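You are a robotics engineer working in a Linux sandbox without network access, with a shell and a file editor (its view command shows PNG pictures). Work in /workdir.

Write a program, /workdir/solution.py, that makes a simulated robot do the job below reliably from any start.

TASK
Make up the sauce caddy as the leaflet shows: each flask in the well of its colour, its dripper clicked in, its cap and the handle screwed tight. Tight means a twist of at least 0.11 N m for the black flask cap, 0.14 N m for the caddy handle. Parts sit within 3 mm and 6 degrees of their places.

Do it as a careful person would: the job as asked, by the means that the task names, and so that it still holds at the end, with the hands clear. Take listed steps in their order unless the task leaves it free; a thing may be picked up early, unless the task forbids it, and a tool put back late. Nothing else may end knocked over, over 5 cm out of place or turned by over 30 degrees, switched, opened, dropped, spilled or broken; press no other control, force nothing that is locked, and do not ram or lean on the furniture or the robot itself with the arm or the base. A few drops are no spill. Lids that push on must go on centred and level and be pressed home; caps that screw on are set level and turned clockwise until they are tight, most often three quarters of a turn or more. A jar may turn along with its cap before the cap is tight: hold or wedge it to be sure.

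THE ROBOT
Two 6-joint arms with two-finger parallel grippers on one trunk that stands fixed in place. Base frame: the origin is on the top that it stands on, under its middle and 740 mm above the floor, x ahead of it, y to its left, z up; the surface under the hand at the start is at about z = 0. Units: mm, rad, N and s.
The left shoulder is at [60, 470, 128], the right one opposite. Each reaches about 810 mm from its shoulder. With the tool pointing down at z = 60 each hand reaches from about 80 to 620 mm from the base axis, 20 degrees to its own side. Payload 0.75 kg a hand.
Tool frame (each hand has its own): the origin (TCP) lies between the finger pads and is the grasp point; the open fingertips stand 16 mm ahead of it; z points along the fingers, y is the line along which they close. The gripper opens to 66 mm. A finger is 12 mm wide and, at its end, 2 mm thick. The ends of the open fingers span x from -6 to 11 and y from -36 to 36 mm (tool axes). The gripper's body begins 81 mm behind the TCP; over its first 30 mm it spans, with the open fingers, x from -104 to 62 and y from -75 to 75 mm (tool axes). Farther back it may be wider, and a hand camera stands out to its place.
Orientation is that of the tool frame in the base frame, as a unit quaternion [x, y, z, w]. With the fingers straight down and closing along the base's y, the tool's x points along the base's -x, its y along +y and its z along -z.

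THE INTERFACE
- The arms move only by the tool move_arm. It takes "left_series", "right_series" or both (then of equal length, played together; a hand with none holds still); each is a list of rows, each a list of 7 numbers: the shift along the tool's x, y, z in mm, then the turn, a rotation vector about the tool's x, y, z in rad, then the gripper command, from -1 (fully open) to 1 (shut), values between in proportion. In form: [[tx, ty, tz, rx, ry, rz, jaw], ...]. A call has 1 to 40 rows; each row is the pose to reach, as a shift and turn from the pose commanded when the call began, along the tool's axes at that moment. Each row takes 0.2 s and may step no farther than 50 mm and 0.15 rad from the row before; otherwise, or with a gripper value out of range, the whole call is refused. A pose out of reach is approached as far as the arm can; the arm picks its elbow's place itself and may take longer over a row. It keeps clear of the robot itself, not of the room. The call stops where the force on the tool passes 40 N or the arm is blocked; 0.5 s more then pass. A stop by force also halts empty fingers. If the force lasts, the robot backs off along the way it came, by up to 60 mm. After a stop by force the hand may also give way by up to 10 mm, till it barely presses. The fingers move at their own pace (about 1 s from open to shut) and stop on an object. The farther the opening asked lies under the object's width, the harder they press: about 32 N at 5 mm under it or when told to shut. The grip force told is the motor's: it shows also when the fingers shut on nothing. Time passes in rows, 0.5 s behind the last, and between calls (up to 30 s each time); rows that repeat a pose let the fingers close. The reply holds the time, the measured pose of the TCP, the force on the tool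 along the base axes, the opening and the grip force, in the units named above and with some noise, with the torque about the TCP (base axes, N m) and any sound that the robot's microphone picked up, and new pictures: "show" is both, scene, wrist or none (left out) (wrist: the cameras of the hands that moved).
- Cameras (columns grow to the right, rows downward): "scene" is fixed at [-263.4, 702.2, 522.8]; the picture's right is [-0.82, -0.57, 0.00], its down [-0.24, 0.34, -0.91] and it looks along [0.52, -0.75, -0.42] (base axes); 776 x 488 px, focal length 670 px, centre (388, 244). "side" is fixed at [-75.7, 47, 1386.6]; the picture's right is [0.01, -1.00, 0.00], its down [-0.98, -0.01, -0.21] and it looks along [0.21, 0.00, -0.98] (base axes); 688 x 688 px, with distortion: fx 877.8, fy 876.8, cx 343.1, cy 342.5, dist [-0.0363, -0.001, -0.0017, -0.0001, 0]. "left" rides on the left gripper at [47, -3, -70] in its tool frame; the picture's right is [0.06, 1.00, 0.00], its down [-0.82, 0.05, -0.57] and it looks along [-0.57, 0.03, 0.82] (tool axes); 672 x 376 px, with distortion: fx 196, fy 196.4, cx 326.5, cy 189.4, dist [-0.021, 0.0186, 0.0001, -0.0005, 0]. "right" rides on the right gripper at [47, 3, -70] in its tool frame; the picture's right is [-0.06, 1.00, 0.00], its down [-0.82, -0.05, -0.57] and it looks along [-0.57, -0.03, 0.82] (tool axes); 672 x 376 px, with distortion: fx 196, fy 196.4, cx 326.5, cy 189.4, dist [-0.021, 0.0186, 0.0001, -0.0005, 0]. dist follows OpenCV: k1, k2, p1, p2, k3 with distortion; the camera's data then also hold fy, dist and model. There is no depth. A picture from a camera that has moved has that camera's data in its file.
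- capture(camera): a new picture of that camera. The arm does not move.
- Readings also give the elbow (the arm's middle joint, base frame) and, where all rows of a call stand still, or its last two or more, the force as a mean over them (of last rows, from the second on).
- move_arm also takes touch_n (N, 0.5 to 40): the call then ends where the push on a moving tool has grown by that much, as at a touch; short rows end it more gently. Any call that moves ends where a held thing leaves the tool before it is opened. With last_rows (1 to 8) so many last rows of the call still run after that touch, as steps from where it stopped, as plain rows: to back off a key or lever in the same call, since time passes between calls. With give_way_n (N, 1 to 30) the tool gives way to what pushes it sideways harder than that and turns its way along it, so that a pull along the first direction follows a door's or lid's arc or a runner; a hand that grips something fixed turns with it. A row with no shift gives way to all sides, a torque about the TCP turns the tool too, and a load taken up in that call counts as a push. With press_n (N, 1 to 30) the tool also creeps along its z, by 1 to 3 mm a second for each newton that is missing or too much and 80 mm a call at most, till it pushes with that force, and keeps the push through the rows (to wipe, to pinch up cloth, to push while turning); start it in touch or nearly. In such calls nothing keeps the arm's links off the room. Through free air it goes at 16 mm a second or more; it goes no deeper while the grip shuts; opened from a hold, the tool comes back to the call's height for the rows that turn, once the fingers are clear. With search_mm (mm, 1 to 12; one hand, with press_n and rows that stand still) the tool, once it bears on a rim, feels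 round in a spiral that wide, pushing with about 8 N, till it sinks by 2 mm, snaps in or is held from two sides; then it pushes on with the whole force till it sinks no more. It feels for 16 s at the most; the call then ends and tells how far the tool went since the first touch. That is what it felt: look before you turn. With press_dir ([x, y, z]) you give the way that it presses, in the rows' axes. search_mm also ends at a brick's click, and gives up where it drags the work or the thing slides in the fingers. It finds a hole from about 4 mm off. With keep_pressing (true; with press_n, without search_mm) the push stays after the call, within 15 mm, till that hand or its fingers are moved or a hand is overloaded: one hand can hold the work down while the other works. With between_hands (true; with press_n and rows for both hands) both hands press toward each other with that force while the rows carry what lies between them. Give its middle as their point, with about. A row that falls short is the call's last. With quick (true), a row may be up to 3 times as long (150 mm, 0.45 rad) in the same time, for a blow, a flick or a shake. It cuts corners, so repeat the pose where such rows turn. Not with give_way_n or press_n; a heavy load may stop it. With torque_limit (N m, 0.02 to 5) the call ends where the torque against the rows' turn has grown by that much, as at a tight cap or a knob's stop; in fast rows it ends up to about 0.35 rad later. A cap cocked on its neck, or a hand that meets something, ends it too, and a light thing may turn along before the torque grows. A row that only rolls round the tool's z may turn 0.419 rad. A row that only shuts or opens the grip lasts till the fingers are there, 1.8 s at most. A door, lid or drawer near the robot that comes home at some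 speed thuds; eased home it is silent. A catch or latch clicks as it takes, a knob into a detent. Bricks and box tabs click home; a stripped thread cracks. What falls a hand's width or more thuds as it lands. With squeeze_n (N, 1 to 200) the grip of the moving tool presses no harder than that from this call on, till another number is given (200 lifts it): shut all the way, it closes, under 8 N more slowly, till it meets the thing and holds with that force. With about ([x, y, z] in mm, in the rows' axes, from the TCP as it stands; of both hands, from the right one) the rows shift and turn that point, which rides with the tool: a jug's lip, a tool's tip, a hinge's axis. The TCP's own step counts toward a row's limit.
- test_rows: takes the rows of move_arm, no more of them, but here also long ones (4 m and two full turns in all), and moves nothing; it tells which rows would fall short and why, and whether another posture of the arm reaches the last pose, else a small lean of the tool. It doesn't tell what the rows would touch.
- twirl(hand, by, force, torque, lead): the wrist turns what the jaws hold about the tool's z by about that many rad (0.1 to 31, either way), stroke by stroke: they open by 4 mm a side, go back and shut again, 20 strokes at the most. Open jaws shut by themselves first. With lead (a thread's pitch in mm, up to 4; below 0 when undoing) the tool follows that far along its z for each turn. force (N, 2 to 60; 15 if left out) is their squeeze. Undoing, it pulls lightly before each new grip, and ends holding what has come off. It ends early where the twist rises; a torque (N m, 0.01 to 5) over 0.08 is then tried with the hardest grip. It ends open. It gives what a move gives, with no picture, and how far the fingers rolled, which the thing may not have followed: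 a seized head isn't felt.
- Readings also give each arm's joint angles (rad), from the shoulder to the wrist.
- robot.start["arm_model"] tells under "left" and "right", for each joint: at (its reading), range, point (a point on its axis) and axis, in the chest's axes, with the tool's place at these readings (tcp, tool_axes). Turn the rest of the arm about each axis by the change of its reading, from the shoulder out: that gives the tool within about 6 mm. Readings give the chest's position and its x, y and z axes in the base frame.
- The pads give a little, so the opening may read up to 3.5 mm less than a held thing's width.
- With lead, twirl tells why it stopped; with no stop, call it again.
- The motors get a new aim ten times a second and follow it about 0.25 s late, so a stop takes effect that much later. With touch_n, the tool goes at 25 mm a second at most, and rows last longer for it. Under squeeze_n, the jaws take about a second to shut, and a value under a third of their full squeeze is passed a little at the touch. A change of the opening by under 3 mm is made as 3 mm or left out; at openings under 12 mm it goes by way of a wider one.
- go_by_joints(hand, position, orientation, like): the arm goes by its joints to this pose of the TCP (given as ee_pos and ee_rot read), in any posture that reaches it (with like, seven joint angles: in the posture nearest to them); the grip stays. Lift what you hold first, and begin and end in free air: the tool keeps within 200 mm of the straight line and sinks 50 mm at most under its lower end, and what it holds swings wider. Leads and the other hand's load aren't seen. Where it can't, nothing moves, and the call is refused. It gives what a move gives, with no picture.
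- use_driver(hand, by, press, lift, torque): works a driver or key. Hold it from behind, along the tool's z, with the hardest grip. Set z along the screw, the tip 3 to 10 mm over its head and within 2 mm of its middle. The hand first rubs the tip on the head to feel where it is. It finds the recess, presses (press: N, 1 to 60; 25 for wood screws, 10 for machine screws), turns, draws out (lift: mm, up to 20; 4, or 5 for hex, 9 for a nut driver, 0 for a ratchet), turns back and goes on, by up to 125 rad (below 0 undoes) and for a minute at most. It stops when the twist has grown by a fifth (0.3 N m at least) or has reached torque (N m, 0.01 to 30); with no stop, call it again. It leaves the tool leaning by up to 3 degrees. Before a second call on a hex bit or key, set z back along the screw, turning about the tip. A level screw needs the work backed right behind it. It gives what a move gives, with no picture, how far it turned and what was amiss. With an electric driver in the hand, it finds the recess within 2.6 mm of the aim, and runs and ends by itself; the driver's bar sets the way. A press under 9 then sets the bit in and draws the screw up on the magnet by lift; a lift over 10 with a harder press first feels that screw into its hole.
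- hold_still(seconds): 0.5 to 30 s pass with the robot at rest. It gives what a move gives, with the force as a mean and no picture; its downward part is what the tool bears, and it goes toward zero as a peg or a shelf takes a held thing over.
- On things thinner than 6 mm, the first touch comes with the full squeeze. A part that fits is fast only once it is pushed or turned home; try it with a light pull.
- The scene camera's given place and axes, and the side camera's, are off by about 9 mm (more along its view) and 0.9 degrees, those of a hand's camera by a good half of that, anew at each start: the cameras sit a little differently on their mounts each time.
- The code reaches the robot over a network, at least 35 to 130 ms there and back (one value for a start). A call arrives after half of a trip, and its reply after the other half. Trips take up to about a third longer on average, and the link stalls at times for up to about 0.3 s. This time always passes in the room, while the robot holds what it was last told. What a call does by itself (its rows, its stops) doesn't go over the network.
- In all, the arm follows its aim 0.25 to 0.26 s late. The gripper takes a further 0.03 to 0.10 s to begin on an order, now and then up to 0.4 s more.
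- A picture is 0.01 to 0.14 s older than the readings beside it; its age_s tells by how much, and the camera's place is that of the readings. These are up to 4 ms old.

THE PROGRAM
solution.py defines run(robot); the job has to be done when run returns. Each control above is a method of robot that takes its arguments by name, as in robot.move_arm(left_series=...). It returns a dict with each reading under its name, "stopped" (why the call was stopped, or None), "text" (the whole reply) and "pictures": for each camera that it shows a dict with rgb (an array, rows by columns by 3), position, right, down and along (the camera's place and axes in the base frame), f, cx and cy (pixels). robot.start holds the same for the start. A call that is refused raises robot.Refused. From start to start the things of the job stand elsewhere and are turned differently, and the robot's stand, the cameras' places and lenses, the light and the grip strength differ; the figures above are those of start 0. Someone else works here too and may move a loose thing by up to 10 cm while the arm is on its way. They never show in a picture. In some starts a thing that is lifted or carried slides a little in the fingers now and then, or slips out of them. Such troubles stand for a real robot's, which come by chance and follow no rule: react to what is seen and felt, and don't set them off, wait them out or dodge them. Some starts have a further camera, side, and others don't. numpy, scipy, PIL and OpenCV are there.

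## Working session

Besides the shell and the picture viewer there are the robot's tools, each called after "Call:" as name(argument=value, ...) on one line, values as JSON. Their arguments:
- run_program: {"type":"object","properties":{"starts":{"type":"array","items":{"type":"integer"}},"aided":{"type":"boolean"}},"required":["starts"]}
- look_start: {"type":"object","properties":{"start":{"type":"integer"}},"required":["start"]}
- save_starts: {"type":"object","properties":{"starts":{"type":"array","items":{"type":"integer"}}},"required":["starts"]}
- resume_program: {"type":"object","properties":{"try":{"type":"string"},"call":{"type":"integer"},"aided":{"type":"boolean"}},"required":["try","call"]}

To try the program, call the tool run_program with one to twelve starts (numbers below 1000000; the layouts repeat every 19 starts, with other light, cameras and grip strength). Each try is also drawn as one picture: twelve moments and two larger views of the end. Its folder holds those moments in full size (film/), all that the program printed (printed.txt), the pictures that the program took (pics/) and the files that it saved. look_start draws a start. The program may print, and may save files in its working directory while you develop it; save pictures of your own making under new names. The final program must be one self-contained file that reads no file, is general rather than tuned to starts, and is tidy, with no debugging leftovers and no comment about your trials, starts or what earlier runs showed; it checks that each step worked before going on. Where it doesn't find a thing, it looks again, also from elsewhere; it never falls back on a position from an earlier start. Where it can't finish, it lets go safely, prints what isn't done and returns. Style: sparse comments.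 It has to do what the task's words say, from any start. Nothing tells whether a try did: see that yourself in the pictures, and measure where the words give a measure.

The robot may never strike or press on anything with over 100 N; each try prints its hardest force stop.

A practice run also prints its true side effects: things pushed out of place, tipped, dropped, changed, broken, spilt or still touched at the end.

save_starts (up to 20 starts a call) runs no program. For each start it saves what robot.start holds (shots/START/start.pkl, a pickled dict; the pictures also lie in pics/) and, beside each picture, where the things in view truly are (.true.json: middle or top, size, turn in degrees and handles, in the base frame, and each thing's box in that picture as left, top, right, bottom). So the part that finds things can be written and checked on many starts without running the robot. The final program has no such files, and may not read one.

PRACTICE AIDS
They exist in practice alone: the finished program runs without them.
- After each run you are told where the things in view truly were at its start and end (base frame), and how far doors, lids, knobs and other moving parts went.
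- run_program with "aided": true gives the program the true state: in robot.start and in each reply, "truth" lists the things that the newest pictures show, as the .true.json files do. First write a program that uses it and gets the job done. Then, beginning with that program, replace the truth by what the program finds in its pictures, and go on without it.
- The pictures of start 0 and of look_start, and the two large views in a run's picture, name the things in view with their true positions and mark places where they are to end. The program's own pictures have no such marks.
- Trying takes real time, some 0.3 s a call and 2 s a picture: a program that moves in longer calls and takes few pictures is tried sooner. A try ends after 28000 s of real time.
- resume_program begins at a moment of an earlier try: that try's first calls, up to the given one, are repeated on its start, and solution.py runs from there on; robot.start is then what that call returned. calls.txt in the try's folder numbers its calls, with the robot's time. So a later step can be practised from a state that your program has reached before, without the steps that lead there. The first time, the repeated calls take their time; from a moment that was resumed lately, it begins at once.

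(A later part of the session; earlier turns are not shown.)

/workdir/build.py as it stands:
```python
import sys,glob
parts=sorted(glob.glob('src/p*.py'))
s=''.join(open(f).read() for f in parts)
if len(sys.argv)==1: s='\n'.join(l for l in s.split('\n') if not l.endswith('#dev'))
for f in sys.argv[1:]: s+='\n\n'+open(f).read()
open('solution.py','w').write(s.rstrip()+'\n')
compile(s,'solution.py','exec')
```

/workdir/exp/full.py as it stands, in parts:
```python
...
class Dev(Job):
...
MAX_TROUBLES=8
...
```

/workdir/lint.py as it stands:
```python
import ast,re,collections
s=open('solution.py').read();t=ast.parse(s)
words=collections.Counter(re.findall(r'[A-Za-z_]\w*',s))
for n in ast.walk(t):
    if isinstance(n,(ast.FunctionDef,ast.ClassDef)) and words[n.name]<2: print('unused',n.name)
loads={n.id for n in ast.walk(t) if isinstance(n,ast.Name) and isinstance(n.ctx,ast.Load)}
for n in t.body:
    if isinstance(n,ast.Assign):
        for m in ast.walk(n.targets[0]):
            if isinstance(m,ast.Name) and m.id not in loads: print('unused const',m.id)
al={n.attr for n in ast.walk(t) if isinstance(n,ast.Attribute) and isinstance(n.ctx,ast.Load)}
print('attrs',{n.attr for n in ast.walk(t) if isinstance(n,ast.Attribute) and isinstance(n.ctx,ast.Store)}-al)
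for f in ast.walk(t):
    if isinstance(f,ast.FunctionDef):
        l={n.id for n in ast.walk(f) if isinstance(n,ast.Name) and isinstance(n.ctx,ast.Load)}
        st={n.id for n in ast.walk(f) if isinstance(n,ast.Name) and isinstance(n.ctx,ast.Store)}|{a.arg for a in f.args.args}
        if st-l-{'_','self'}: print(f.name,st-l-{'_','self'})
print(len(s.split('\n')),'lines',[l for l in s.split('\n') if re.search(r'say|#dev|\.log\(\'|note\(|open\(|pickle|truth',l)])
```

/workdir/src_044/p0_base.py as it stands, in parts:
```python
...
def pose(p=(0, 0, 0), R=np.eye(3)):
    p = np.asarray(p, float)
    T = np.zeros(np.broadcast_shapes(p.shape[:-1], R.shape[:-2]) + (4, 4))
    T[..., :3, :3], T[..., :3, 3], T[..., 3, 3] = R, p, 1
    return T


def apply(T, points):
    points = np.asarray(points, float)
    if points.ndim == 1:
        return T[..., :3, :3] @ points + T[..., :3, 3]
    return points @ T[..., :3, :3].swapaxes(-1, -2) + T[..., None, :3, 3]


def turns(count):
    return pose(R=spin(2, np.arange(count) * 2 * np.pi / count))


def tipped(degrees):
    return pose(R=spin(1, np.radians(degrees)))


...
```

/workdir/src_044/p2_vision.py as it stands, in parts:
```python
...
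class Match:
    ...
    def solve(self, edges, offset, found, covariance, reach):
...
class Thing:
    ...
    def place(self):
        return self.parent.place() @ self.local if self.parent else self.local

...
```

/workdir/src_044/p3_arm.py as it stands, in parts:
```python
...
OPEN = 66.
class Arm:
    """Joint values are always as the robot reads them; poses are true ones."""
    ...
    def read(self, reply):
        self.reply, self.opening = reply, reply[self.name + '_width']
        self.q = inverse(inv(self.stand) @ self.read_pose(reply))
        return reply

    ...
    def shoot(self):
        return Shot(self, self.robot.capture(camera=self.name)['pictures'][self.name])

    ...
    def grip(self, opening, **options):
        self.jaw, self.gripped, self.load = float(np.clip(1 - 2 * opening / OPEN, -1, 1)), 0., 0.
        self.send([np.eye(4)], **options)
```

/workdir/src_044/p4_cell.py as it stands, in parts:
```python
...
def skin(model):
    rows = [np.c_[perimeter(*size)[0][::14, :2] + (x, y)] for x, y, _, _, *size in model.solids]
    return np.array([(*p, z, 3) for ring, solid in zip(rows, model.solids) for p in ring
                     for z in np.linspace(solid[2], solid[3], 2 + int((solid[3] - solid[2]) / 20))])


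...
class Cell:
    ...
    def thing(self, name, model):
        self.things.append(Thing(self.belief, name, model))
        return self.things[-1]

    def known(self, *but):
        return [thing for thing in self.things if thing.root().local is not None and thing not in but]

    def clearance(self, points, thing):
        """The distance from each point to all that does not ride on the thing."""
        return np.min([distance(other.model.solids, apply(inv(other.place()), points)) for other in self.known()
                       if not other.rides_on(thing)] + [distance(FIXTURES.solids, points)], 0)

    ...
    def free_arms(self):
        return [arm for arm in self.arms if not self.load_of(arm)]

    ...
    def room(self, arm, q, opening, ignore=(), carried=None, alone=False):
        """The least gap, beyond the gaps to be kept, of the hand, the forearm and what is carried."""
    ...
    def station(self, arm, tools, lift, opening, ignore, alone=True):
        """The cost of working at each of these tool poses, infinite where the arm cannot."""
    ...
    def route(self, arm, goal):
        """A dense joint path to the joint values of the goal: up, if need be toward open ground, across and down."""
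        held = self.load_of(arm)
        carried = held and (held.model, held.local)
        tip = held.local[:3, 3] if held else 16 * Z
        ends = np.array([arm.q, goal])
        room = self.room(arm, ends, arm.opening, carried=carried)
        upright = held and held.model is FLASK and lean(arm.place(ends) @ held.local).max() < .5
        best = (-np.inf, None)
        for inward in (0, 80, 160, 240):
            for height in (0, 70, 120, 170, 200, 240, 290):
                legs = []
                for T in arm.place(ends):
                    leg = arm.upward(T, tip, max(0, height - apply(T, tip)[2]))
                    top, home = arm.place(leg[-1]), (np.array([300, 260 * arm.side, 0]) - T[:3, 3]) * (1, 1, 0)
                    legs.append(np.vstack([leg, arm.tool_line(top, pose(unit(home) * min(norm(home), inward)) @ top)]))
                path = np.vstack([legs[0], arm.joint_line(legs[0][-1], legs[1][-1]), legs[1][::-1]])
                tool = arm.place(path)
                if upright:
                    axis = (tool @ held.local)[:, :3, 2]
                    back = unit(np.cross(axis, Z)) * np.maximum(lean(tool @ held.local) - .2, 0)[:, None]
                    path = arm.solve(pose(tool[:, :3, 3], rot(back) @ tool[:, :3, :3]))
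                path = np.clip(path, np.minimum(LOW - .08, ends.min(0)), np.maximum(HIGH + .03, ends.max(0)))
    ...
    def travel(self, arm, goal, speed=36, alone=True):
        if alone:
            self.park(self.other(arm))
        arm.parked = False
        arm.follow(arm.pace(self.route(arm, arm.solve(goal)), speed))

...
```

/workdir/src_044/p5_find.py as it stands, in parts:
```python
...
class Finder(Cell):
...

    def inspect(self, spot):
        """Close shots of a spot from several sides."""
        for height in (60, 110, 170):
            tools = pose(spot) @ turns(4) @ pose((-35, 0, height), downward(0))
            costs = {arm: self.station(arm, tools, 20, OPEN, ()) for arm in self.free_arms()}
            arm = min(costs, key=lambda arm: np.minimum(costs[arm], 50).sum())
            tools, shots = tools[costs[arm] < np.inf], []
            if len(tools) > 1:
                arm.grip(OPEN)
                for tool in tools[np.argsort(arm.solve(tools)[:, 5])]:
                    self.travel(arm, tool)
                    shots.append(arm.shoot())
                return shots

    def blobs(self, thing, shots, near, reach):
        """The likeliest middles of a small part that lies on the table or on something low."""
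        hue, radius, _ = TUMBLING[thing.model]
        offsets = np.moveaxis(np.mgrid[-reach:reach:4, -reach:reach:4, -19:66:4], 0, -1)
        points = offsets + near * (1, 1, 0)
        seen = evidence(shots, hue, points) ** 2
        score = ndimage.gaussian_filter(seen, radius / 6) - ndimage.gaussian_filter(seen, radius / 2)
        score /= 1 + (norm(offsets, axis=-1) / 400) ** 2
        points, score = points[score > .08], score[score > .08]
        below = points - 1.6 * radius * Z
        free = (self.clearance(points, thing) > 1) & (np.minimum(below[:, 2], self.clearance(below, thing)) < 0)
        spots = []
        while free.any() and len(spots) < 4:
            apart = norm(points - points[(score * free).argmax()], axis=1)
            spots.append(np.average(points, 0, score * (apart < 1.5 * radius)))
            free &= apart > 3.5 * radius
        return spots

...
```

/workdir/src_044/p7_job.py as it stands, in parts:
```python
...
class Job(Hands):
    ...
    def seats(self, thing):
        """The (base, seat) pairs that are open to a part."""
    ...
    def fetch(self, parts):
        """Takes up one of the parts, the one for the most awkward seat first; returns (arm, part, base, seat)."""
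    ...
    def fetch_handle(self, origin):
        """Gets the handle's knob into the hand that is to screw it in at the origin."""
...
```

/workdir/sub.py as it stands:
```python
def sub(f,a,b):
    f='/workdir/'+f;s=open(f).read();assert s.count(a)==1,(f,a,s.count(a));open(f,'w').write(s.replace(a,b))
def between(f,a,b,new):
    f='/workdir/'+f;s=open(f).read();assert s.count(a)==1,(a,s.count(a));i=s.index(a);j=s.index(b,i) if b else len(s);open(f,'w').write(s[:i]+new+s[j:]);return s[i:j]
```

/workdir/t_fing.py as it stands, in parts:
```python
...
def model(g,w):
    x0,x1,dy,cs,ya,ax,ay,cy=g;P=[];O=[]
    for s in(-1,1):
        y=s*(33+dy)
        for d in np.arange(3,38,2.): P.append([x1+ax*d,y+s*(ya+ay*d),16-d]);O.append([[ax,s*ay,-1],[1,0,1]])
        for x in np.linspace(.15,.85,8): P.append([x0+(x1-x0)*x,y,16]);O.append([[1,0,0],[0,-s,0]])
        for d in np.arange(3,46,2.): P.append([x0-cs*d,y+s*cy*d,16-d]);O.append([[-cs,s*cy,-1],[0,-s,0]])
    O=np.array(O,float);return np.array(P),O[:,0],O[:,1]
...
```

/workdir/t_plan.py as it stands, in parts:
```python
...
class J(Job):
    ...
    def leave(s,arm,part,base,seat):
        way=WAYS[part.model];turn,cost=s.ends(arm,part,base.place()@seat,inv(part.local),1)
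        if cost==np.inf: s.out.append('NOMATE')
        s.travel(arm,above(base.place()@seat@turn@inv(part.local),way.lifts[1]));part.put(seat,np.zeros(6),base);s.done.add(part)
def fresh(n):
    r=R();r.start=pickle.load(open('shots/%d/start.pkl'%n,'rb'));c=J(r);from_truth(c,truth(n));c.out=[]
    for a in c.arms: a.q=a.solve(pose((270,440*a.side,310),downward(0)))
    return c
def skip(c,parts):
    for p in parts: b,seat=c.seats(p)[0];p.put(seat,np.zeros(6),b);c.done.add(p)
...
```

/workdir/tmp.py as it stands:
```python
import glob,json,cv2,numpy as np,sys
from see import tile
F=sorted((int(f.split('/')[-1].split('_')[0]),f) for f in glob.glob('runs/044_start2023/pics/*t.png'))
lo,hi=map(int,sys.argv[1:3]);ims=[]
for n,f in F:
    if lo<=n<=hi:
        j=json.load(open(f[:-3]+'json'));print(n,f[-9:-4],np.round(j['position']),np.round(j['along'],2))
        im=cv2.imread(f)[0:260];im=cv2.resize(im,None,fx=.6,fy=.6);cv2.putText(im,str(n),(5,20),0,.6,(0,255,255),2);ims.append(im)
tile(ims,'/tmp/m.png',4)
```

```bash
cd /workdir && export OMP_NUM_THREADS=1 OPENBLAS_NUM_THREADS=1 && cat sub.py && cat t_watch.py && cat cl.py && sed -n 1,145p src/p0_base.py && cat src/p1_models.py
```

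```text
def sub(f,a,b):
    f='/workdir/'+f;s=open(f).read();assert s.count(a)==1,(f,a,s.count(a));open(f,'w').write(s.replace(a,b))
def between(f,a,b,new):
    f='/workdir/'+f;s=open(f).read();assert s.count(a)==1,(a,s.count(a));i=s.index(a);j=s.index(b,i) if b else len(s);open(f,'w').write(s[:i]+new+s[j:]);return s[i:j]
import sys
src=open('t_plan.py').read().split("if __name__")[0]
exec(src)
for n in map(int,sys.argv[1:]):
    c=fresh(n);t0=time.time()
    for g in [list(c.flasks.values()),c.drippers,c.caps]: skip(c,g)
    h=c.handle;(caddy,seat),=c.seats(h);out=c.out
    try:
        if h.local is None: print(n,'nohandle');continue
        arm,grip,run_=c.strokes(h,apply(caddy.place(),seat[:3,3]));out.append('S%s%d'%(arm.name[0],180.5-np.degrees(lean(grip))))
        giver=c.other(arm);meeting = pose((280, 0, 310), spin(0, -arm.side * np.pi / 4)) @ pose((0, 0, -160))
        for _ in range(3):
            p=c.plan(h,h.place(),meeting,[giver])
            if p[0]<20: break
            c.relay(h,meeting,[giver])
        c.take(giver,h,p[2]);c.pass_handle(giver,meeting,grip)
        t0=time.time();turn,v=c.approach_watched(arm,h,caddy.place()@seat);out.append('q%s'%arm.q[2:].round(1))
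        if v:
            cam=giver.place()@giver.eye();view=inv(cam);rod = apply(h.place(), np.linspace(0, 2, 12)[:, None] * h.model.middle)
            hid=hidden(apply(view,rod),c.blockers(view,h));P=apply(view,rod)
            out.append('%.0s cam %s tilt %d hid %s dist %d%.0s px %s %.0s align %.2f room %d'%(caddy.place()[:2,3].round(),cam[:3,3].round(),180-np.degrees(lean(giver.place())),''.join('x' if k else '.' for k in hid),P[0,2],P[-1,2],(P[0,:2]/P[0,2]*196+(326,189)).round(),(P[-1,:2]/P[-1,2]*196+(326,189)).round(),abs(giver.place()[:3,1]@np.cross(Z,arm.place()[:3,1])),c.room(giver,giver.q[None],66)[0]))
        else: out.append('NOWATCH')
        arm.slide(above(arm.place(),-12));h.put(seat,np.zeros(6),caddy);arm.opening=46;arm.rise(12);c.park(giver);out.append('parked')
    except Trouble as e: out.append('ERR '+repr(e))
    print(n,'%.1fs'%(time.time()-t0),' '.join(o for o in out if 'RELAY' not in o),flush=True)
"""close-up data: items(kind) yields g, c, truth item, shots"""
import pickle,glob,os,numpy as np
from rck import load,overlay
RUNS=['033_start71','034_start60','035_start73']
def items(kind,runs=RUNS):
    for run in runs:
        call=int(os.path.basename(glob.glob('/workdir/runs/%s/ck/*'%run)[0])[:-3])
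        g,c,L=load(run,call)
        for f in c.flasks.values():
            if f.local is not None and abs(f.local[0,0]-1)<1e-12: f.local=None
        for t,a,b in pickle.load(open('/workdir/runs/%s/items.pk'%run,'rb')):
            if kind not in t['name']: continue
            shots=[]
            for n,k,o in L[a+1:b+1]:
                if n=='capture':
                    arm=c.arms[k['camera']=='right'];shots.append(g['Shot'](arm,o['pictures'][arm.name]))
            yield g,c,t,shots
def crop(g,s,p,h=40,k=3,im=None):
    import cv2
    u=s.pixels(g['apply'](g['inv'](s.arm.place(s.q)@s.arm.eye()),p))
    if im is None: im=cv2.resize(s.rgb[:,:,::-1],None,fx=k,fy=k,interpolation=cv2.INTER_CUBIC)
    return cv2.getRectSubPix(np.ascontiguousarray(im),(2*h*k,2*h*k),tuple(map(float,np.round(u)*k+.5)))
def surveys():
    for run,call in (('032_start71',177),('032_start60',202),('032_start73',188)):
        g,c,L=load(run,call);shots=[]
        for n,k,o in L[call+1:]:
            if n=='capture':
                arm=c.arms[k['camera']=='right'];arm.opening=66.;shots.append(g['Shot'](arm,o['pictures'][arm.name]))
        yield g,c,L[-1][2]['truth'],shots
"""Makes up the sauce caddy: flasks, drippers, caps and handle, in the leaflet's order.

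The hand cameras track edge models of the parts. One Kalman filter holds the places of the
parts together with the errors of both arms, so every look also calibrates the arm.
"""
import copy

import cv2
import numpy as np
from numpy.linalg import inv, norm
from scipy import ndimage
from scipy.optimize import linear_sum_assignment
from scipy.spatial.transform import Rotation

X, Y, Z = np.eye(3)


class Trouble(Exception):
    """A step did not work; it may be tried again."""


# ---------------------------------------------------------------- geometry

def rot(vector):
    return Rotation.from_rotvec(vector).as_matrix()


def rotvec(R):
    return Rotation.from_matrix(R).as_rotvec()


def spin(axis, angle):
    angle = np.asarray(angle, float)
    i, j = (axis + 1) % 3, (axis + 2) % 3
    R = np.zeros(angle.shape + (3, 3))
    R[..., axis, axis] = 1
    R[..., i, i] = R[..., j, j] = np.cos(angle)
    R[..., j, i], R[..., i, j] = np.sin(angle), -np.sin(angle)
    return R


def pose(p=(0, 0, 0), R=np.eye(3)):
    p = np.asarray(p, float)
    T = np.zeros(np.broadcast_shapes(p.shape[:-1], R.shape[:-2]) + (4, 4))
    T[..., :3, :3], T[..., :3, 3], T[..., 3, 3] = R, p, 1
    return T


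def apply(T, points):
    points = np.asarray(points, float)
    if points.ndim == 1:
        return T[..., :3, :3] @ points + T[..., :3, 3]
    return points @ T[..., :3, :3].swapaxes(-1, -2) + T[..., None, :3, 3]


def turns(count):
    return pose(R=spin(2, np.arange(count) * 2 * np.pi / count))


def tipped(degrees):
    return pose(R=spin(1, np.radians(degrees)))


def nudge(step):
    return pose(step[:3], rot(step[3:]))


def twists(T):
    """Turns a small shift and turn in the frame T into a twist about the base origin."""
    R = T[:3, :3]
    return np.block([[R, np.cross(T[:3, 3], R.T).T], [0 * R, R]])


def unit(v):
    return v / (norm(v, axis=-1, keepdims=True) + 1e-12)


def heading(T):
    return np.arctan2(T[1, 0], T[0, 0])


def lean(T):
    return np.arccos(np.clip(T[..., 2, 2], -1, 1))


def downward(yaw, tilt=0.):
    """Tool pointing down with its camera looking toward yaw; tilt swings the fingers that way."""
    return spin(2, yaw) @ spin(1, np.pi - np.asarray(tilt))


def distance(solids, points):
    """Signed distance to upright rounded blocks, each (x, y, bottom, top, half x, half y, radius)."""
    best = np.full(points.shape[:-1], np.inf)
    for x, y, bottom, top, hx, hy, radius in solids:
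        a, b = abs(points[..., 0] - x) - hx + radius, abs(points[..., 1] - y) - hy + radius
        side = np.hypot(np.maximum(a, 0), np.maximum(b, 0)) + np.minimum(np.maximum(a, b), 0) - radius
        end = np.maximum(bottom - points[..., 2], points[..., 2] - top)
        best = np.minimum(best, np.hypot(np.maximum(side, 0), np.maximum(end, 0))
                          + np.minimum(np.maximum(side, end), 0))
    return best


# ---------------------------------------------------------------- arm kinematics, from the shoulder

UPPER, BEND, FORE, HAND = 305.85, 0.19595, 300., 199.8
LEAST_FOLD = 0.25
LOW = np.array([-2.6, -1.7, 0.3, -2.9, 0.2, -2.95])
HIGH = np.array([2.6, 1.15, 2.95, 2.9, 2.12, 2.95])


def forward(q, stretch=(0, 0)):
    """Tool pose, joint axes and a point on each axis."""
    waist = spin(2, q[..., 0])
    elbow = (waist @ spin(1, q[..., 1] + BEND))[..., 2] * (UPPER + stretch[0])
    fore = waist @ spin(1, q[..., 1] + q[..., 2])
    wrist = elbow + fore[..., 2] * (FORE + stretch[1])
    rolled = fore @ spin(2, q[..., 3])
    R = rolled @ spin(1, q[..., 4]) @ spin(2, q[..., 5])
    axes = [waist[..., 2], waist[..., 1], waist[..., 1], fore[..., 2], rolled[..., 1], R[..., 2]]
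    points = [0 * elbow, 0 * elbow, elbow, wrist, wrist, wrist]
    return pose(wrist + R[..., 2] * HAND, R), np.stack(axes, -2), np.stack(points, -2)


def inverse(T, stretch=(0, 0), least_fold=0.):
    upper, fore = UPPER + stretch[0], FORE + stretch[1]
    x, y, z = np.moveaxis(T[..., :3, 3] - T[..., :3, 2] * HAND, -1, 0)
    out = np.hypot(x, y)
    fold = np.arccos(np.clip((out ** 2 + z ** 2 - upper ** 2 - fore ** 2) / (2 * upper * fore), -1, np.cos(least_fold)))
    waist = np.arctan2(y, x)
    shoulder = np.arctan2(out, z) - np.arctan2(fore * np.sin(fold), upper + fore * np.cos(fold)) - BEND
    M = (spin(2, waist) @ spin(1, shoulder + fold + BEND)).swapaxes(-1, -2) @ T[..., :3, :3]
    return np.stack([waist, shoulder, fold + BEND, np.arctan2(M[..., 1, 2], M[..., 0, 2]), lean(M),
                     np.arctan2(M[..., 2, 1], -M[..., 2, 0])], -1)


def gravity(q, load=0.):
    """Torque of the arm's weight at each joint, N m."""
    T, axes, points = forward(q)
    elbow, wrist = points[..., 2, :], points[..., 3, :]
    masses = [(0.79, 0.7 * elbow, 1), (0.73, 0.37 * elbow + 0.63 * wrist, 2),
              (0.8, apply(T, (-8, 0, -95)), 5), (load, T[..., :3, 3], 5)]
    return sum(9.81e-3 * mass * (np.cross(Z, at[..., None, :] - points) * axes).sum(-1) * (np.arange(6) <= last)
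               for mass, at, last in masses)


# ---------------------------------------------------------------- shapes of the parts

# How an edge looks: weights on (outside - inside) of R, G, B; its kind; its scatter in px.
# A step shows against anything, a silhouette only against other things, and a thin line has two sides.
STEP, SILHOUETTE, THIN = range(3)
DARK, WOOD, HOLE = (.33, .34, .33, STEP, .3), (0, .5, .5, STEP, .3), (1, 0, 0, STEP, .3)
WHITE, GLASS, LINE = (0, 0, -1, STEP, .3), (0, 0, -.9, STEP, .7), (0, 0, 1, THIN, .3)
TINTED, WARM, PALE = (0, 0, 1, STEP, .7), (-1.2, 0, 1.6, STEP, .5), (0, .6, -1.5, SILHOUETTE, .6)
BRASS, RUDDY, BLACK = (0, -1, 1.6, STEP, .6), (-2, 1.5, .8, STEP, .5), (1.2, .5, -.7, SILHOUETTE, .3)
FINE = 0.5


def segment(a, b, trim=0.):
    a, b = np.array(a, float), np.array(b, float)
    along = unit(b - a)
    return a + np.arange(trim + FINE / 2, norm(b - a) - trim, FINE)[:, None] * along, along


def perimeter(hx, hy, radius):
    """Points round a rounded rectangle, with their outward normals."""
    points, normals = [], []
    for k in range(4):
        a, b = ((hx, hy), (hy, hx))[k % 2]
        run = np.arange(radius - b + FINE / 2, b - radius, FINE)
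        count = int(radius * np.pi / 2 / FINE)
        angle = np.r_[0 * run, (np.arange(count) + .5) * np.pi / 2 / max(count, 1)]
        n = spin(2, angle)[..., 0]
        p = np.c_[0 * angle + a - radius, np.r_[run, np.full(count, b - radius)], 0 * angle] + radius * n
        points.append(p @ spin(2, k * np.pi / 2).T)
        normals.append(n @ spin(2, k * np.pi / 2).T)
    return np.vstack(points), np.vstack(normals)


def edge_rows(points, along, out, look):
    return np.hstack([np.broadcast_to(part, (len(points), np.shape(part)[-1])) for part in (points, along, out, look)])


def disc(radius, bottom, top):
    return 0, 0, bottom, top, radius, radius, radius


class Model:
    """Solids for hiding and clearance; outlines and flat marks for tracking."""

    def __init__(self, solids, outlines=(), marks=(), lines=(), spacing=2.5, glossy=None):
        self.solids, self.lines, self.spacing, self.glossy = solids, [np.zeros((0, 14)), *lines], spacing, glossy
        self.outlines = [(solid, *perimeter(*solid[4:]), look) for solid, look in outlines]
        self.marks = []
        for place, size, look in marks:
            p, n = perimeter(*size)
            R = place[:3, :3]
            self.marks.append((place, edge_rows(apply(place, p), np.cross(Z, n) @ R.T, n @ R.T, look)))
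        corners = np.array([(x + s * hx, y + s * hy, z) for x, y, low, high, hx, hy, _ in solids
                            for s, z in ((-1, low), (1, high))] or [(0, 0, 0)])
        self.middle = (corners.min(0) + corners.max(0)) / 2
        self.size = norm(corners.max(0) - self.middle)

    def edges(self, eye):
        """Rows of point, tangent, outward direction and look, as seen from the eye."""
        found = self.lines + [mark for place, mark in self.marks
                              if unit(eye - place[:3, 3]) @ place[:3, 2] > 0.1]
        for (x, y, bottom, top, *_), p, n, look in self.outlines:
            p = p + (x, y, 0)
            facing = ((eye - p) * n).sum(1) > 0
            for z, up in ((bottom, -1), (top, 1)):
                slant = up * unit(eye - (x, y, z))[2]
                # At a low slant a glossy face mirrors the room, and its near rim is the edge that shows.
                mirrors = z == self.glossy and 0 < slant < .3
                rim = facing != (slant > 0 and not mirrors)
                found.append(edge_rows(p + z * Z, np.cross(Z, n), n + up * Z, DARK if mirrors else look)[rim])
            for i in np.flatnonzero(facing != np.roll(facing, 1)):
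                corner = (p[i] + p[i - 1]) / 2
                found.append(edge_rows(*segment(corner + bottom * Z, corner + top * Z), n[i] + n[i - 1], look))
        return np.vstack(found)


def finger_model(opening):
    lines = []
    for side in (-1, 1):
        y = side * (opening / 2 - 0.13)
        lines += [edge_rows(*segment((9.38, y + side * 1.415, 16), (17.4, y + side * 16.6, -22), 3), X + Z, DARK),
                  edge_rows(*segment((-0.56, y, 16), (9.38, y, 16), 1.5), -side * Y, DARK),
                  edge_rows(*segment((-0.56, y, 16), (-15.14, y + side * 3.5, -30), 3), -side * Y, DARK)]
    return Model([], lines=lines)


WELLS = {'red': (-37, 37), 'yellow': (37, 37), 'green': (-37, -37), 'brown': (37, -37)}
CADDY_TOP, WELL_FLOOR = 40., 8.
FLASK_TOP, CAP_REST, CAP_SEAT, HANDLE_REST, HANDLE_SEAT = 124., 118., 111., 33.5, 28.5
SOCKETS = [pose((x, 0, 30)) for x in (-84, -42, 0, 42)]

CADDY = Model(
    [(0, 0, 0, CADDY_TOP, 74, 74, 0)], [((0, 0, 0, CADDY_TOP, 74, 74, 0), WOOD)],
    [(pose((x, y, CADDY_TOP)), (21.8, 21.8, 0), HOLE) for x, y in WELLS.values()]
    + [(pose((x, np.sign(y) * 66.9, CADDY_TOP + .2)), (15.8, 4.9, 0), LINE) for x, y in WELLS.values()]
    + [(pose((0, 0, CADDY_TOP)), (4.3, 4.3, 4.3), HOLE)])
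FLASK = Model(
    [(0, 0, 0, 90, 21, 21, 7), disc(17, 0, 96), disc(10.6, 0, FLASK_TOP)],
    [((0, 0, 2, 89, 20.6, 20.6, 7), TINTED), (disc(10.8, 101, FLASK_TOP), GLASS)],
    [(pose(R=spin(2, k * np.pi / 2)) @ pose((21, 0, 57), spin(1, np.pi / 2)), (13.5, 13, 0), WHITE) for k in range(4)])
HOLDER = Model(
    [(0, 0, 0, 5, 104.5, 28, 0), (0, 0, 0, 30, 104.5, 17, 0)],
    [((0, 0, 0, 5, 104.5, 28, 0), WARM), ((0, 0, 5, 30, 104.5, 17, 0), WARM)],
    [(pose((84, 0, 30)), (5, 5, 5), HOLE)])
SPOUT = [disc(6.7, -7.6, 0), disc(6, 0, 11.5), disc(4.3, 10, 14), disc(2.4, 12, 16)]
FLANGE = [(disc(10.5, 0.8, 2), GLASS)]
NOZZLE = [(pose((0, 0, 16)), (2.4, 2.4, 2.4), WHITE), (pose((0, 0, 16)), (1.1, 1.1, 1.1), HOLE)]
DRIPPER = Model([disc(10.5, 0, 2), *SPOUT], FLANGE, NOZZLE, spacing=1.2)
LOOSE_DRIPPER = Model(DRIPPER.solids, FLANGE + [(part, PALE) for part in SPOUT], NOZZLE, spacing=1.2)
SHELL = [disc(14.5, 0, 29.5), disc(13.3, 3, 32.6)]
CAP = Model(SHELL, [(part, BLACK) for part in SHELL], glossy=32.6)
KNOB = [disc(14.9, 153, 165), disc(13.2, 149, 169.5), disc(10.4, 146, 173)]
HANDLE = Model([disc(4, 0, 10), disc(5, 10, 146), *KNOB],
               [(disc(3.9, 0, 10), BRASS), (disc(4.9, 10, 146), BRASS), *((part, RUDDY) for part in KNOB)])
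LYING = {model: pose(Z * height) @ tipped(tilt) @ pose(-Z * along) for model, height, tilt, along in
         ((HANDLE, 10, 86, 86.5), (FLASK, 21, 90, 45), (CAP, 14.3, 88, 16), (DRIPPER, 11.2, 63, 4))}
FLASK_ON_BEVEL = pose(6 * Z) @ LYING[FLASK] @ turns(8)[1]
LEAFLET = Model([(0, 60, 0, 298, 215, 60, 0)])
OTHER_HAND = Model([(4, 0, -40, 16, 20, 54, 0), (0, 0, -81, -40, 32, 75, 0), (-21, 0, -260, -70, 83, 75, 0)])
```

```bash
cd /workdir && export OMP_NUM_THREADS=1 OPENBLAS_NUM_THREADS=1 && cat > ed1.py <<'E'
from sub import *
between('src/p5_find.py','    def inspect(self, spot):','    def blobs(','''    def inspect(self, spot):
        """Close shots of a spot from several sides; the hand leans or stands back where it has no room."""
        for tilt, away in ((0, 60), (0, 110), (25, 60), (25, 110), (0, 170), (45, 110), (45, 170)):
            tools = pose(spot) @ turns(12) @ tipped(180 - tilt) @ pose((35, 0, -away))
            costs = {arm: self.station(arm, tools, 20, OPEN, ()) for arm in self.free_arms()}
            arm = min(costs, key=lambda arm: np.minimum(costs[arm], 50).sum())
            tools, shots = tools[costs[arm] < np.inf], []
            if len(tools) > 2:
                arm.grip(OPEN)
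                for tool in tools[np.argsort(arm.solve(tools)[:, 5])][::(len(tools) + 3) // 4]:
                    self.travel(arm, tool)
                    shots.append(arm.shoot())
                return shots

''')
sub('src/p5_find.py','''        spots = []
        while free.any()''','''        for twin in self.known(thing):
            if twin.model is thing.model:
                free &= norm(points - apply(twin.place(), twin.model.middle), axis=1) > 2.4 * radius
        spots = []
        while free.any()''')
E
python ed1.py && python build.py exp/full.py && python t_23.py | sed -n 6p; cat t_plan.py | head -50
```

```text
[array([520.75, -15.11,  19.16]), array([ 484.34, -294.32,   38.57]), array([ 505.33, -297.62,   -3.52]), array([593.52,  55.77,  39.47])]
exec(open('solution.py').read())
import json,glob
class R: Refused=Exception
def truth(n):
    T={}
    for f in glob.glob('shots/%d/pics/*.true.json'%n):
        for t in json.load(open(f))['things']:
            T.setdefault((t['name'],)+tuple(np.round(np.array(t['centre'][:2])/25)),t)
    return list(T.values())
def truth_pose(t):
    return pose([*t['centre'][:2],0],spin(2,np.radians(t['yaw'])))
def from_truth(c,truth):
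    caps=iter(c.caps);dr=iter(c.drippers)
    for t in truth:
        n=t['name'];T=truth_pose(t)
        if n=='sauce caddy': c.caddy.put(T,level(.4,.006))
        elif 'sauce flask' in n: c.flasks[n.split()[0]].put(T,level(.5,.01))
        elif 'cap' in n: next(caps).put(T,level(.5,.001))
        elif n=='dripper holder':
            c.holder.put(T,level(.5,.006))
            for x,d in zip(SOCKETS,c.drippers): d.put(x,level(.3,.001),c.holder)
        elif n=='leaflet': c.leaflet.put(T@pose((0,-96,0),spin(0,-.47)),level(1,.01))
        elif n=='caddy handle':
            R=spin(2,np.radians(t['yaw']))@spin(0,np.radians(t['tilt']));c.handle.put(pose(t['centre'],R)@pose((0,0,-86.5)),level(1,.02,.01,.5))

def _follow(a,path,**k): a.q=a.aimed=np.array(path[-1])
def _grip(a,o,**k): a.opening=o or J.width;a.gripped=0;a.load=0
Arm.follow=_follow;Arm.grip=_grip;Arm.settle=lambda *a,**k:None
class J(Job):
    def look(s,*a): return []
    def note(s,*a): pass
    def say_find(s,*a): pass
    def take(s,arm,thing,grip): J.width=WAYS[thing.model].widths[0];super().take(arm,thing,grip);J.width=28
    def say(s,*w):
        if w[0]=='fetch': s.out.append('%s%d(%.0f)'%(w[4][0][0],w[4][1]+.5,w[3]) if w[4] else '--')
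        if w[0]=='relay': s.out.append('RELAY[%d %s%d -> %d,%d lean%d h%.0f o%.0f]'%(w[2],w[3][0],w[4]+.5,w[5][3],w[5][4],np.degrees(np.arccos(w[5][2])),w[6],w[7]))
    def leave(s,arm,part,base,seat):
        way=WAYS[part.model];turn,cost=s.ends(arm,part,base.place()@seat,inv(part.local),1)
        if cost==np.inf: s.out.append('NOMATE')
        s.travel(arm,above(base.place()@seat@turn@inv(part.local),way.lifts[1]));part.put(seat,np.zeros(6),base);s.done.add(part)
def fresh(n):
    r=R();r.start=pickle.load(open('shots/%d/start.pkl'%n,'rb'));c=J(r);from_truth(c,truth(n));c.out=[]
    for a in c.arms: a.q=a.solve(pose((270,440*a.side,310),downward(0)))
    return c
def skip(c,parts):
    for p in parts: b,seat=c.seats(p)[0];p.put(seat,np.zeros(6),b);c.done.add(p)
def handle(c):
    h=c.handle;(caddy,seat),=c.seats(h);out=c.out
    arm,grip,run_=c.strokes(h,apply(caddy.place(),seat[:3,3]));out.append('S%s%d/%d'%(arm.name[0],180.5-np.degrees(lean(grip)),len(run_)-2))
    giver=c.other(arm);meeting = pose((280, 0, 310), spin(0, -arm.side * np.pi / 4)) @ pose((0, 0, -160))
```

```bash
cd /workdir && export OMP_NUM_THREADS=1 OPENBLAS_NUM_THREADS=1 && cat > t_moved.py <<'E'
import sys
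exec(open('t_plan.py').read().split("if __name__")[0])
Arm.shoot=lambda a:a.place()
for n in map(int,sys.argv[2:]):
    rng=np.random.default_rng(n);bad=[];tot=0;t0=time.time()
    for k in range(12):
        c=fresh(n);kind=sys.argv[1]
        groups={'flask':[],'cap':[list(c.flasks.values()),c.drippers],'handle':[list(c.flasks.values()),c.drippers,c.caps]}[kind]
        for g in groups: skip(c,g)
        parts={'flask':list(c.flasks.values()),'cap':c.caps,'handle':[c.handle]}[kind];p=parts[k%len(parts)]
        if p.local is None: continue
        old=p.local
        for _ in range(200):
            a=rng.uniform(0,7);p.local=pose(rng.uniform(60,100)*np.array([np.cos(a),np.sin(a),0]))@old
            if c.clearance(apply(p.local,skin(p.model)[:,:3]),p).min()>15 and p.local[0,3]>-60: break
        at=apply(p.local,p.model.middle);tot+=1
        try:
            if kind=='cap':
                s=c.inspect(at)
                if not s: bad.append((at[:2].round(),'noview'))
            if kind=='handle':
                (caddy,seat),=c.seats(p);c.fetch_handle(apply(caddy.place(),seat[:3,3]))
            else:
                arm,part,base,seat=c.fetch([p]);c.leave(arm,part,base,seat)
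        except Trouble as e: bad.append((at[:2].round(),str(e)))
    print(n,tot,'%.0fs'%(time.time()-t0),[(b[0].tolist(),b[1]) for b in bad],flush=True)
E
(timeout 560 python t_moved.py cap 0 1 2 3 4 5 6 7 8 9 > /tmp/a.txt 2>&1 &) ; timeout 560 python t_moved.py cap 10 11 12 13 14 15 16 17 18 > /tmp/b.txt 2>&1; sleep 10; cat /tmp/a.txt /tmp/b.txt
```

```text
0 12 5s []
1 12 6s [([12.0, -131.0], 'no free way for the right arm')]
2 12 6s []
3 12 6s []
4 12 5s []
5 12 5s []
6 12 8s []
7 12 8s []
8 12 5s []
9 12 6s []
10 12 11s []
11 12 5s []
12 12 7s []
13 12 6s []
14 12 6s []
15 12 8s [([-17.0, -127.0], 'no free way for the right arm')]
16 12 5s []
17 12 6s []
18 12 6s []
```

```bash
cd /workdir && export OMP_NUM_THREADS=1 OPENBLAS_NUM_THREADS=1 && sed -i "s/bad.append((at\[:2\].round(),str(e)))/bad.append((at[:2].round(),str(e)+' '+' '.join(f.name for f in traceback.extract_tb(sys.exc_info()[2])[1:])+str([(a.place()[:3,3].round(),a.q.round(1)) for a in c.arms if a.name in str(e)])))/" t_moved.py && python t_moved.py cap 1 15; (timeout 500 python t_moved.py flask $(seq 0 18) > /tmp/a.txt 2>&1 &) ; timeout 500 python t_moved.py handle $(seq 0 18) > /tmp/b.txt 2>&1; sleep 10; cat /tmp/a.txt /tmp/b.txt
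```

```text
1 12 7s [([12.0, -131.0], 'no free way for the right arm fetch take take travel route[(array([ -18., -148.,   76.]), array([ 1.8,  0. ,  2.1, -0. ,  1. ,  1.3]))]')]
15 12 8s [([-17.0, -127.0], 'no free way for the right arm inspect travel route[(array([ -35., -157.,   76.]), array([ 1.9,  0. ,  2.1, -0. ,  1. ,  0.8]))]')]
0 12 1s []
1 12 2s []
2 12 1s []
3 12 1s []
4 12 2s []
5 12 2s []
6 12 1s []
7 12 1s []
8 12 2s []
9 12 1s []
10 12 3s [([-60.0, 142.0], 'no free way for the left arm fetch take take travel route[(array([270., 440., 310.]), array([-0.1, -0.4,  1.7,  0. ,  1.9, -0.1]))]')]
11 12 1s []
12 12 1s []
13 12 1s []
14 12 3s []
15 12 6s []
16 12 1s []
17 12 1s []
18 12 1s []
0 12 5s []
1 12 44s []
2 12 4s []
3 12 5s []
4 12 5s []
5 12 247s []
6 12 4s []
7 12 4s []
```

```bash
cd /workdir && export OMP_NUM_THREADS=1 OPENBLAS_NUM_THREADS=1 && cat > ed1.py <<'E'
from sub import *
sub('src/p4_cell.py','''        best = (-np.inf, None)
        for inward in (0, 80, 160, 240):
''','''        best, ground = (-np.inf, None), (300, 260 * arm.side, 0)
        for refuge, inward in ((ground, 0), (ground, 80), (ground, 160), (ground, 240), (arm.stand[:3, 3], 80)):
''')
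sub('src/p4_cell.py','''(np.array([300, 260 * arm.side, 0]) - T[:3, 3])''','''(refuge - T[:3, 3])''')
E
python ed1.py && python build.py exp/full.py && python t_moved.py cap 1 15; python t_moved.py flask 10;  (timeout 540 python t_moved.py handle 8 9 10 11 12 13 > /tmp/a.txt 2>&1 &) ; timeout 540 python t_moved.py handle 14 15 16 17 18 > /tmp/b.txt 2>&1; sleep 5; cat /tmp/a.txt /tmp/b.txt
```

```text
1 12 7s [([12.0, -131.0], 'no free way for the right arm leave travel route[(array([  12., -135.,   71.]), array([ 1.7,  0.1,  2. ,  0. ,  1. , -2.9]))]')]
15 12 10s [([-17.0, -127.0], 'no free way for the right arm leave travel route[(array([ -18., -131.,   71.]), array([ 1.8,  0.1,  2. ,  0. ,  1. , -2.7]))]')]
10 12 5s []
14 12 5s []
15 12 5s []
16 12 186s []
17 12 4s []
18 12 4s []
```

```bash
cd /workdir && export OMP_NUM_THREADS=1 OPENBLAS_NUM_THREADS=1 && cat > ed1.py <<'E'
from sub import *
sub('src/p4_cell.py','''        best, ground = (-np.inf, None), (300, 260 * arm.side, 0)
        for refuge, inward in ((ground, 0), (ground, 80), (ground, 160), (ground, 240), (arm.stand[:3, 3], 80)):
''','''        best, ground, shoulder = (-np.inf, None), (300, 260 * arm.side, 0), arm.stand[:3, 3]
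        for refuge, inward in (ground, 0), (ground, 80), (ground, 160), (ground, 240), (shoulder, 80), (shoulder, 140):
''')
E
python ed1.py && python build.py exp/full.py && python t_moved.py cap 1 15; cat /tmp/a.txt; sed 's/range(12)/range(3)/' t_moved.py > tmp.py;  (timeout 500 python tmp.py handle 8 > /tmp/a.txt 2>&1 &) ; timeout 500 python tmp.py handle 9 10 11 12 13 > /tmp/b.txt 2>&1; sleep 100; cat /tmp/a.txt /tmp/b.txt
```

```text
1 12 8s [([12.0, -131.0], 'no free way for the right arm leave travel route[(array([  12., -135.,   71.]), array([ 1.7,  0.1,  2. ,  0. ,  1. , -2.9]))]')]
15 12 11s []
8 12 220s [([-52.0, -75.0], 'no free way for the right arm fetch_handle relay take take travel route[(array([ 270., -440.,  310.]), array([ 0.1, -0.4,  1.7, -0. ,  1.9,  0.1]))]')]
9 12 4s []
8 3 105s [([-52.0, -75.0], 'no free way for the right arm fetch_handle relay set_down travel route[(array([-94., -57.,  70.]), array([ 2.1,  0.6,  1.3, -0.5,  1.6, -0.4]))]')]
10 12 298s []
11 12 6s []
9 3 1s []
10 3 94s []
11 3 2s []
12 3 45s []
13 3 66s []
```

```bash
cd /workdir && awk 'p=="capture" && $4=="capture"{print} {p=$4}' runs/044_start2023/calls.txt | head; cat > exp/r.py <<'E'
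RESUME=('045_start2023',472);MAX_TROUBLES=4
_restore=Dev.restore
def restore(c,path):
    _restore(c,path)
    for a in c.arms:
        a.read(c.robot.r.start);a.aimed=a.q;a.doubt=100.;a.parked=False;a.jaw=float(np.clip(1-2*a.opening/OPEN,-1,1))
Dev.restore=restore
def _h(s,*a): raise SystemExit
Dev.screw_handle=_h
E
python build.py exp/full.py exp/r.py
```

```text
470 850.3 s capture
565 1079.5 s capture
665 1314.9 s capture
760 1541.5 s capture
855 1761.4 s capture
950 1981.9 s capture
1045 2216.2 s capture
1140 2448.3 s capture
```

Call:
resume_program(try="044_start2023", call=470)

```text
start 2023: the program ran to its end; ended at 1353 s after 260 calls; force stops 0; side effects: none; picture: runs/046_start2023/film.png
truly, at the start (base frame, mm): sauce caddy middle [413.0, 64.0, 20.0], turned -111.0 degrees; red sauce flask middle [452.0, 288.0, 62.0], turned 180.0 degrees; yellow sauce flask middle [344.0, 231.0, 62.0], turned 144.0 degrees; green sauce flask middle [227.0, 147.0, 62.0], turned 101.0 degrees; brown sauce flask middle [257.0, 376.0, 62.0], turned -64.0 degrees; white dripper middle [370.0, -71.0, 34.0], turned -90.0 degrees; black flask cap middle [219.0, -273.0, 16.0], turned 37.0 degrees; white dripper middle [370.0, -113.0, 34.0], turned -90.0 degrees; black flask cap middle [507.0, -109.0, 16.0], turned 3.0 degrees; white dripper middle [370.0, -155.0, 34.0], turned -90.0 degrees; black flask cap middle [495.0, -292.0, 16.0], turned -17.0 degrees; white dripper middle [370.0, -197.0, 34.0], turned -90.0 degrees; black flask cap middle [501.0, -223.0, 16.0], turned -140.0 degrees; caddy handle middle [238.0, -331.0, 10.0], turned -73.0 degrees; dripper holder middle [370.0, -155.0, 15.0], turned -90.0 degrees; leaflet middle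 [666.0, 162.0, 133.0], turned -86.0 degrees
truly, at the end (base frame, mm): sauce caddy middle [413.0, 64.0, 20.0], turned -111.0 degrees; red sauce flask middle [461.0, 84.0, 70.0], turned 159.0 degrees; yellow sauce flask middle [434.0, 16.0, 70.0], turned 156.0 degrees; green sauce flask middle [392.0, 112.0, 70.0], turned 156.0 degrees; brown sauce flask middle [365.0, 44.0, 70.0], turned -22.0 degrees; white dripper middle [461.0, 84.0, 136.0], turned -116.0 degrees; black flask cap middle [461.0, 84.0, 135.0], turned -180.0 degrees; white dripper middle [392.0, 112.0, 136.0], turned -85.0 degrees; black flask cap middle [434.0, 16.0, 135.0], turned -39.0 degrees; white dripper middle [434.0, 16.0, 136.0], turned -54.0 degrees; black flask cap middle [365.0, 44.0, 135.0], turned 22.0 degrees; white dripper middle [365.0, 44.0, 136.0], turned -82.0 degrees; black flask cap middle [392.0, 112.0, 135.0], turned -15.0 degrees; caddy handle middle [238.0, -331.0, 10.0], turned -73.0 degrees; dripper holder middle [369.0, -154.0, 15.0], turned -90.0 degrees; leaflet middle [666.0, 162.0, 133.0], turned -86.0 degrees
5 the cap is not where it was
gave up
cpu 16 calls 260
```

```bash
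cd /workdir && export OMP_NUM_THREADS=1 OPENBLAS_NUM_THREADS=1 && python build.py && python lint.py; awk 'length>120' solution.py | head; mkdir -p src_047 && cp src/p*.py src_047/ && cp solution.py src_047/final.txt
```

```text
attrs set()
places {'score'}
1831 lines []
```

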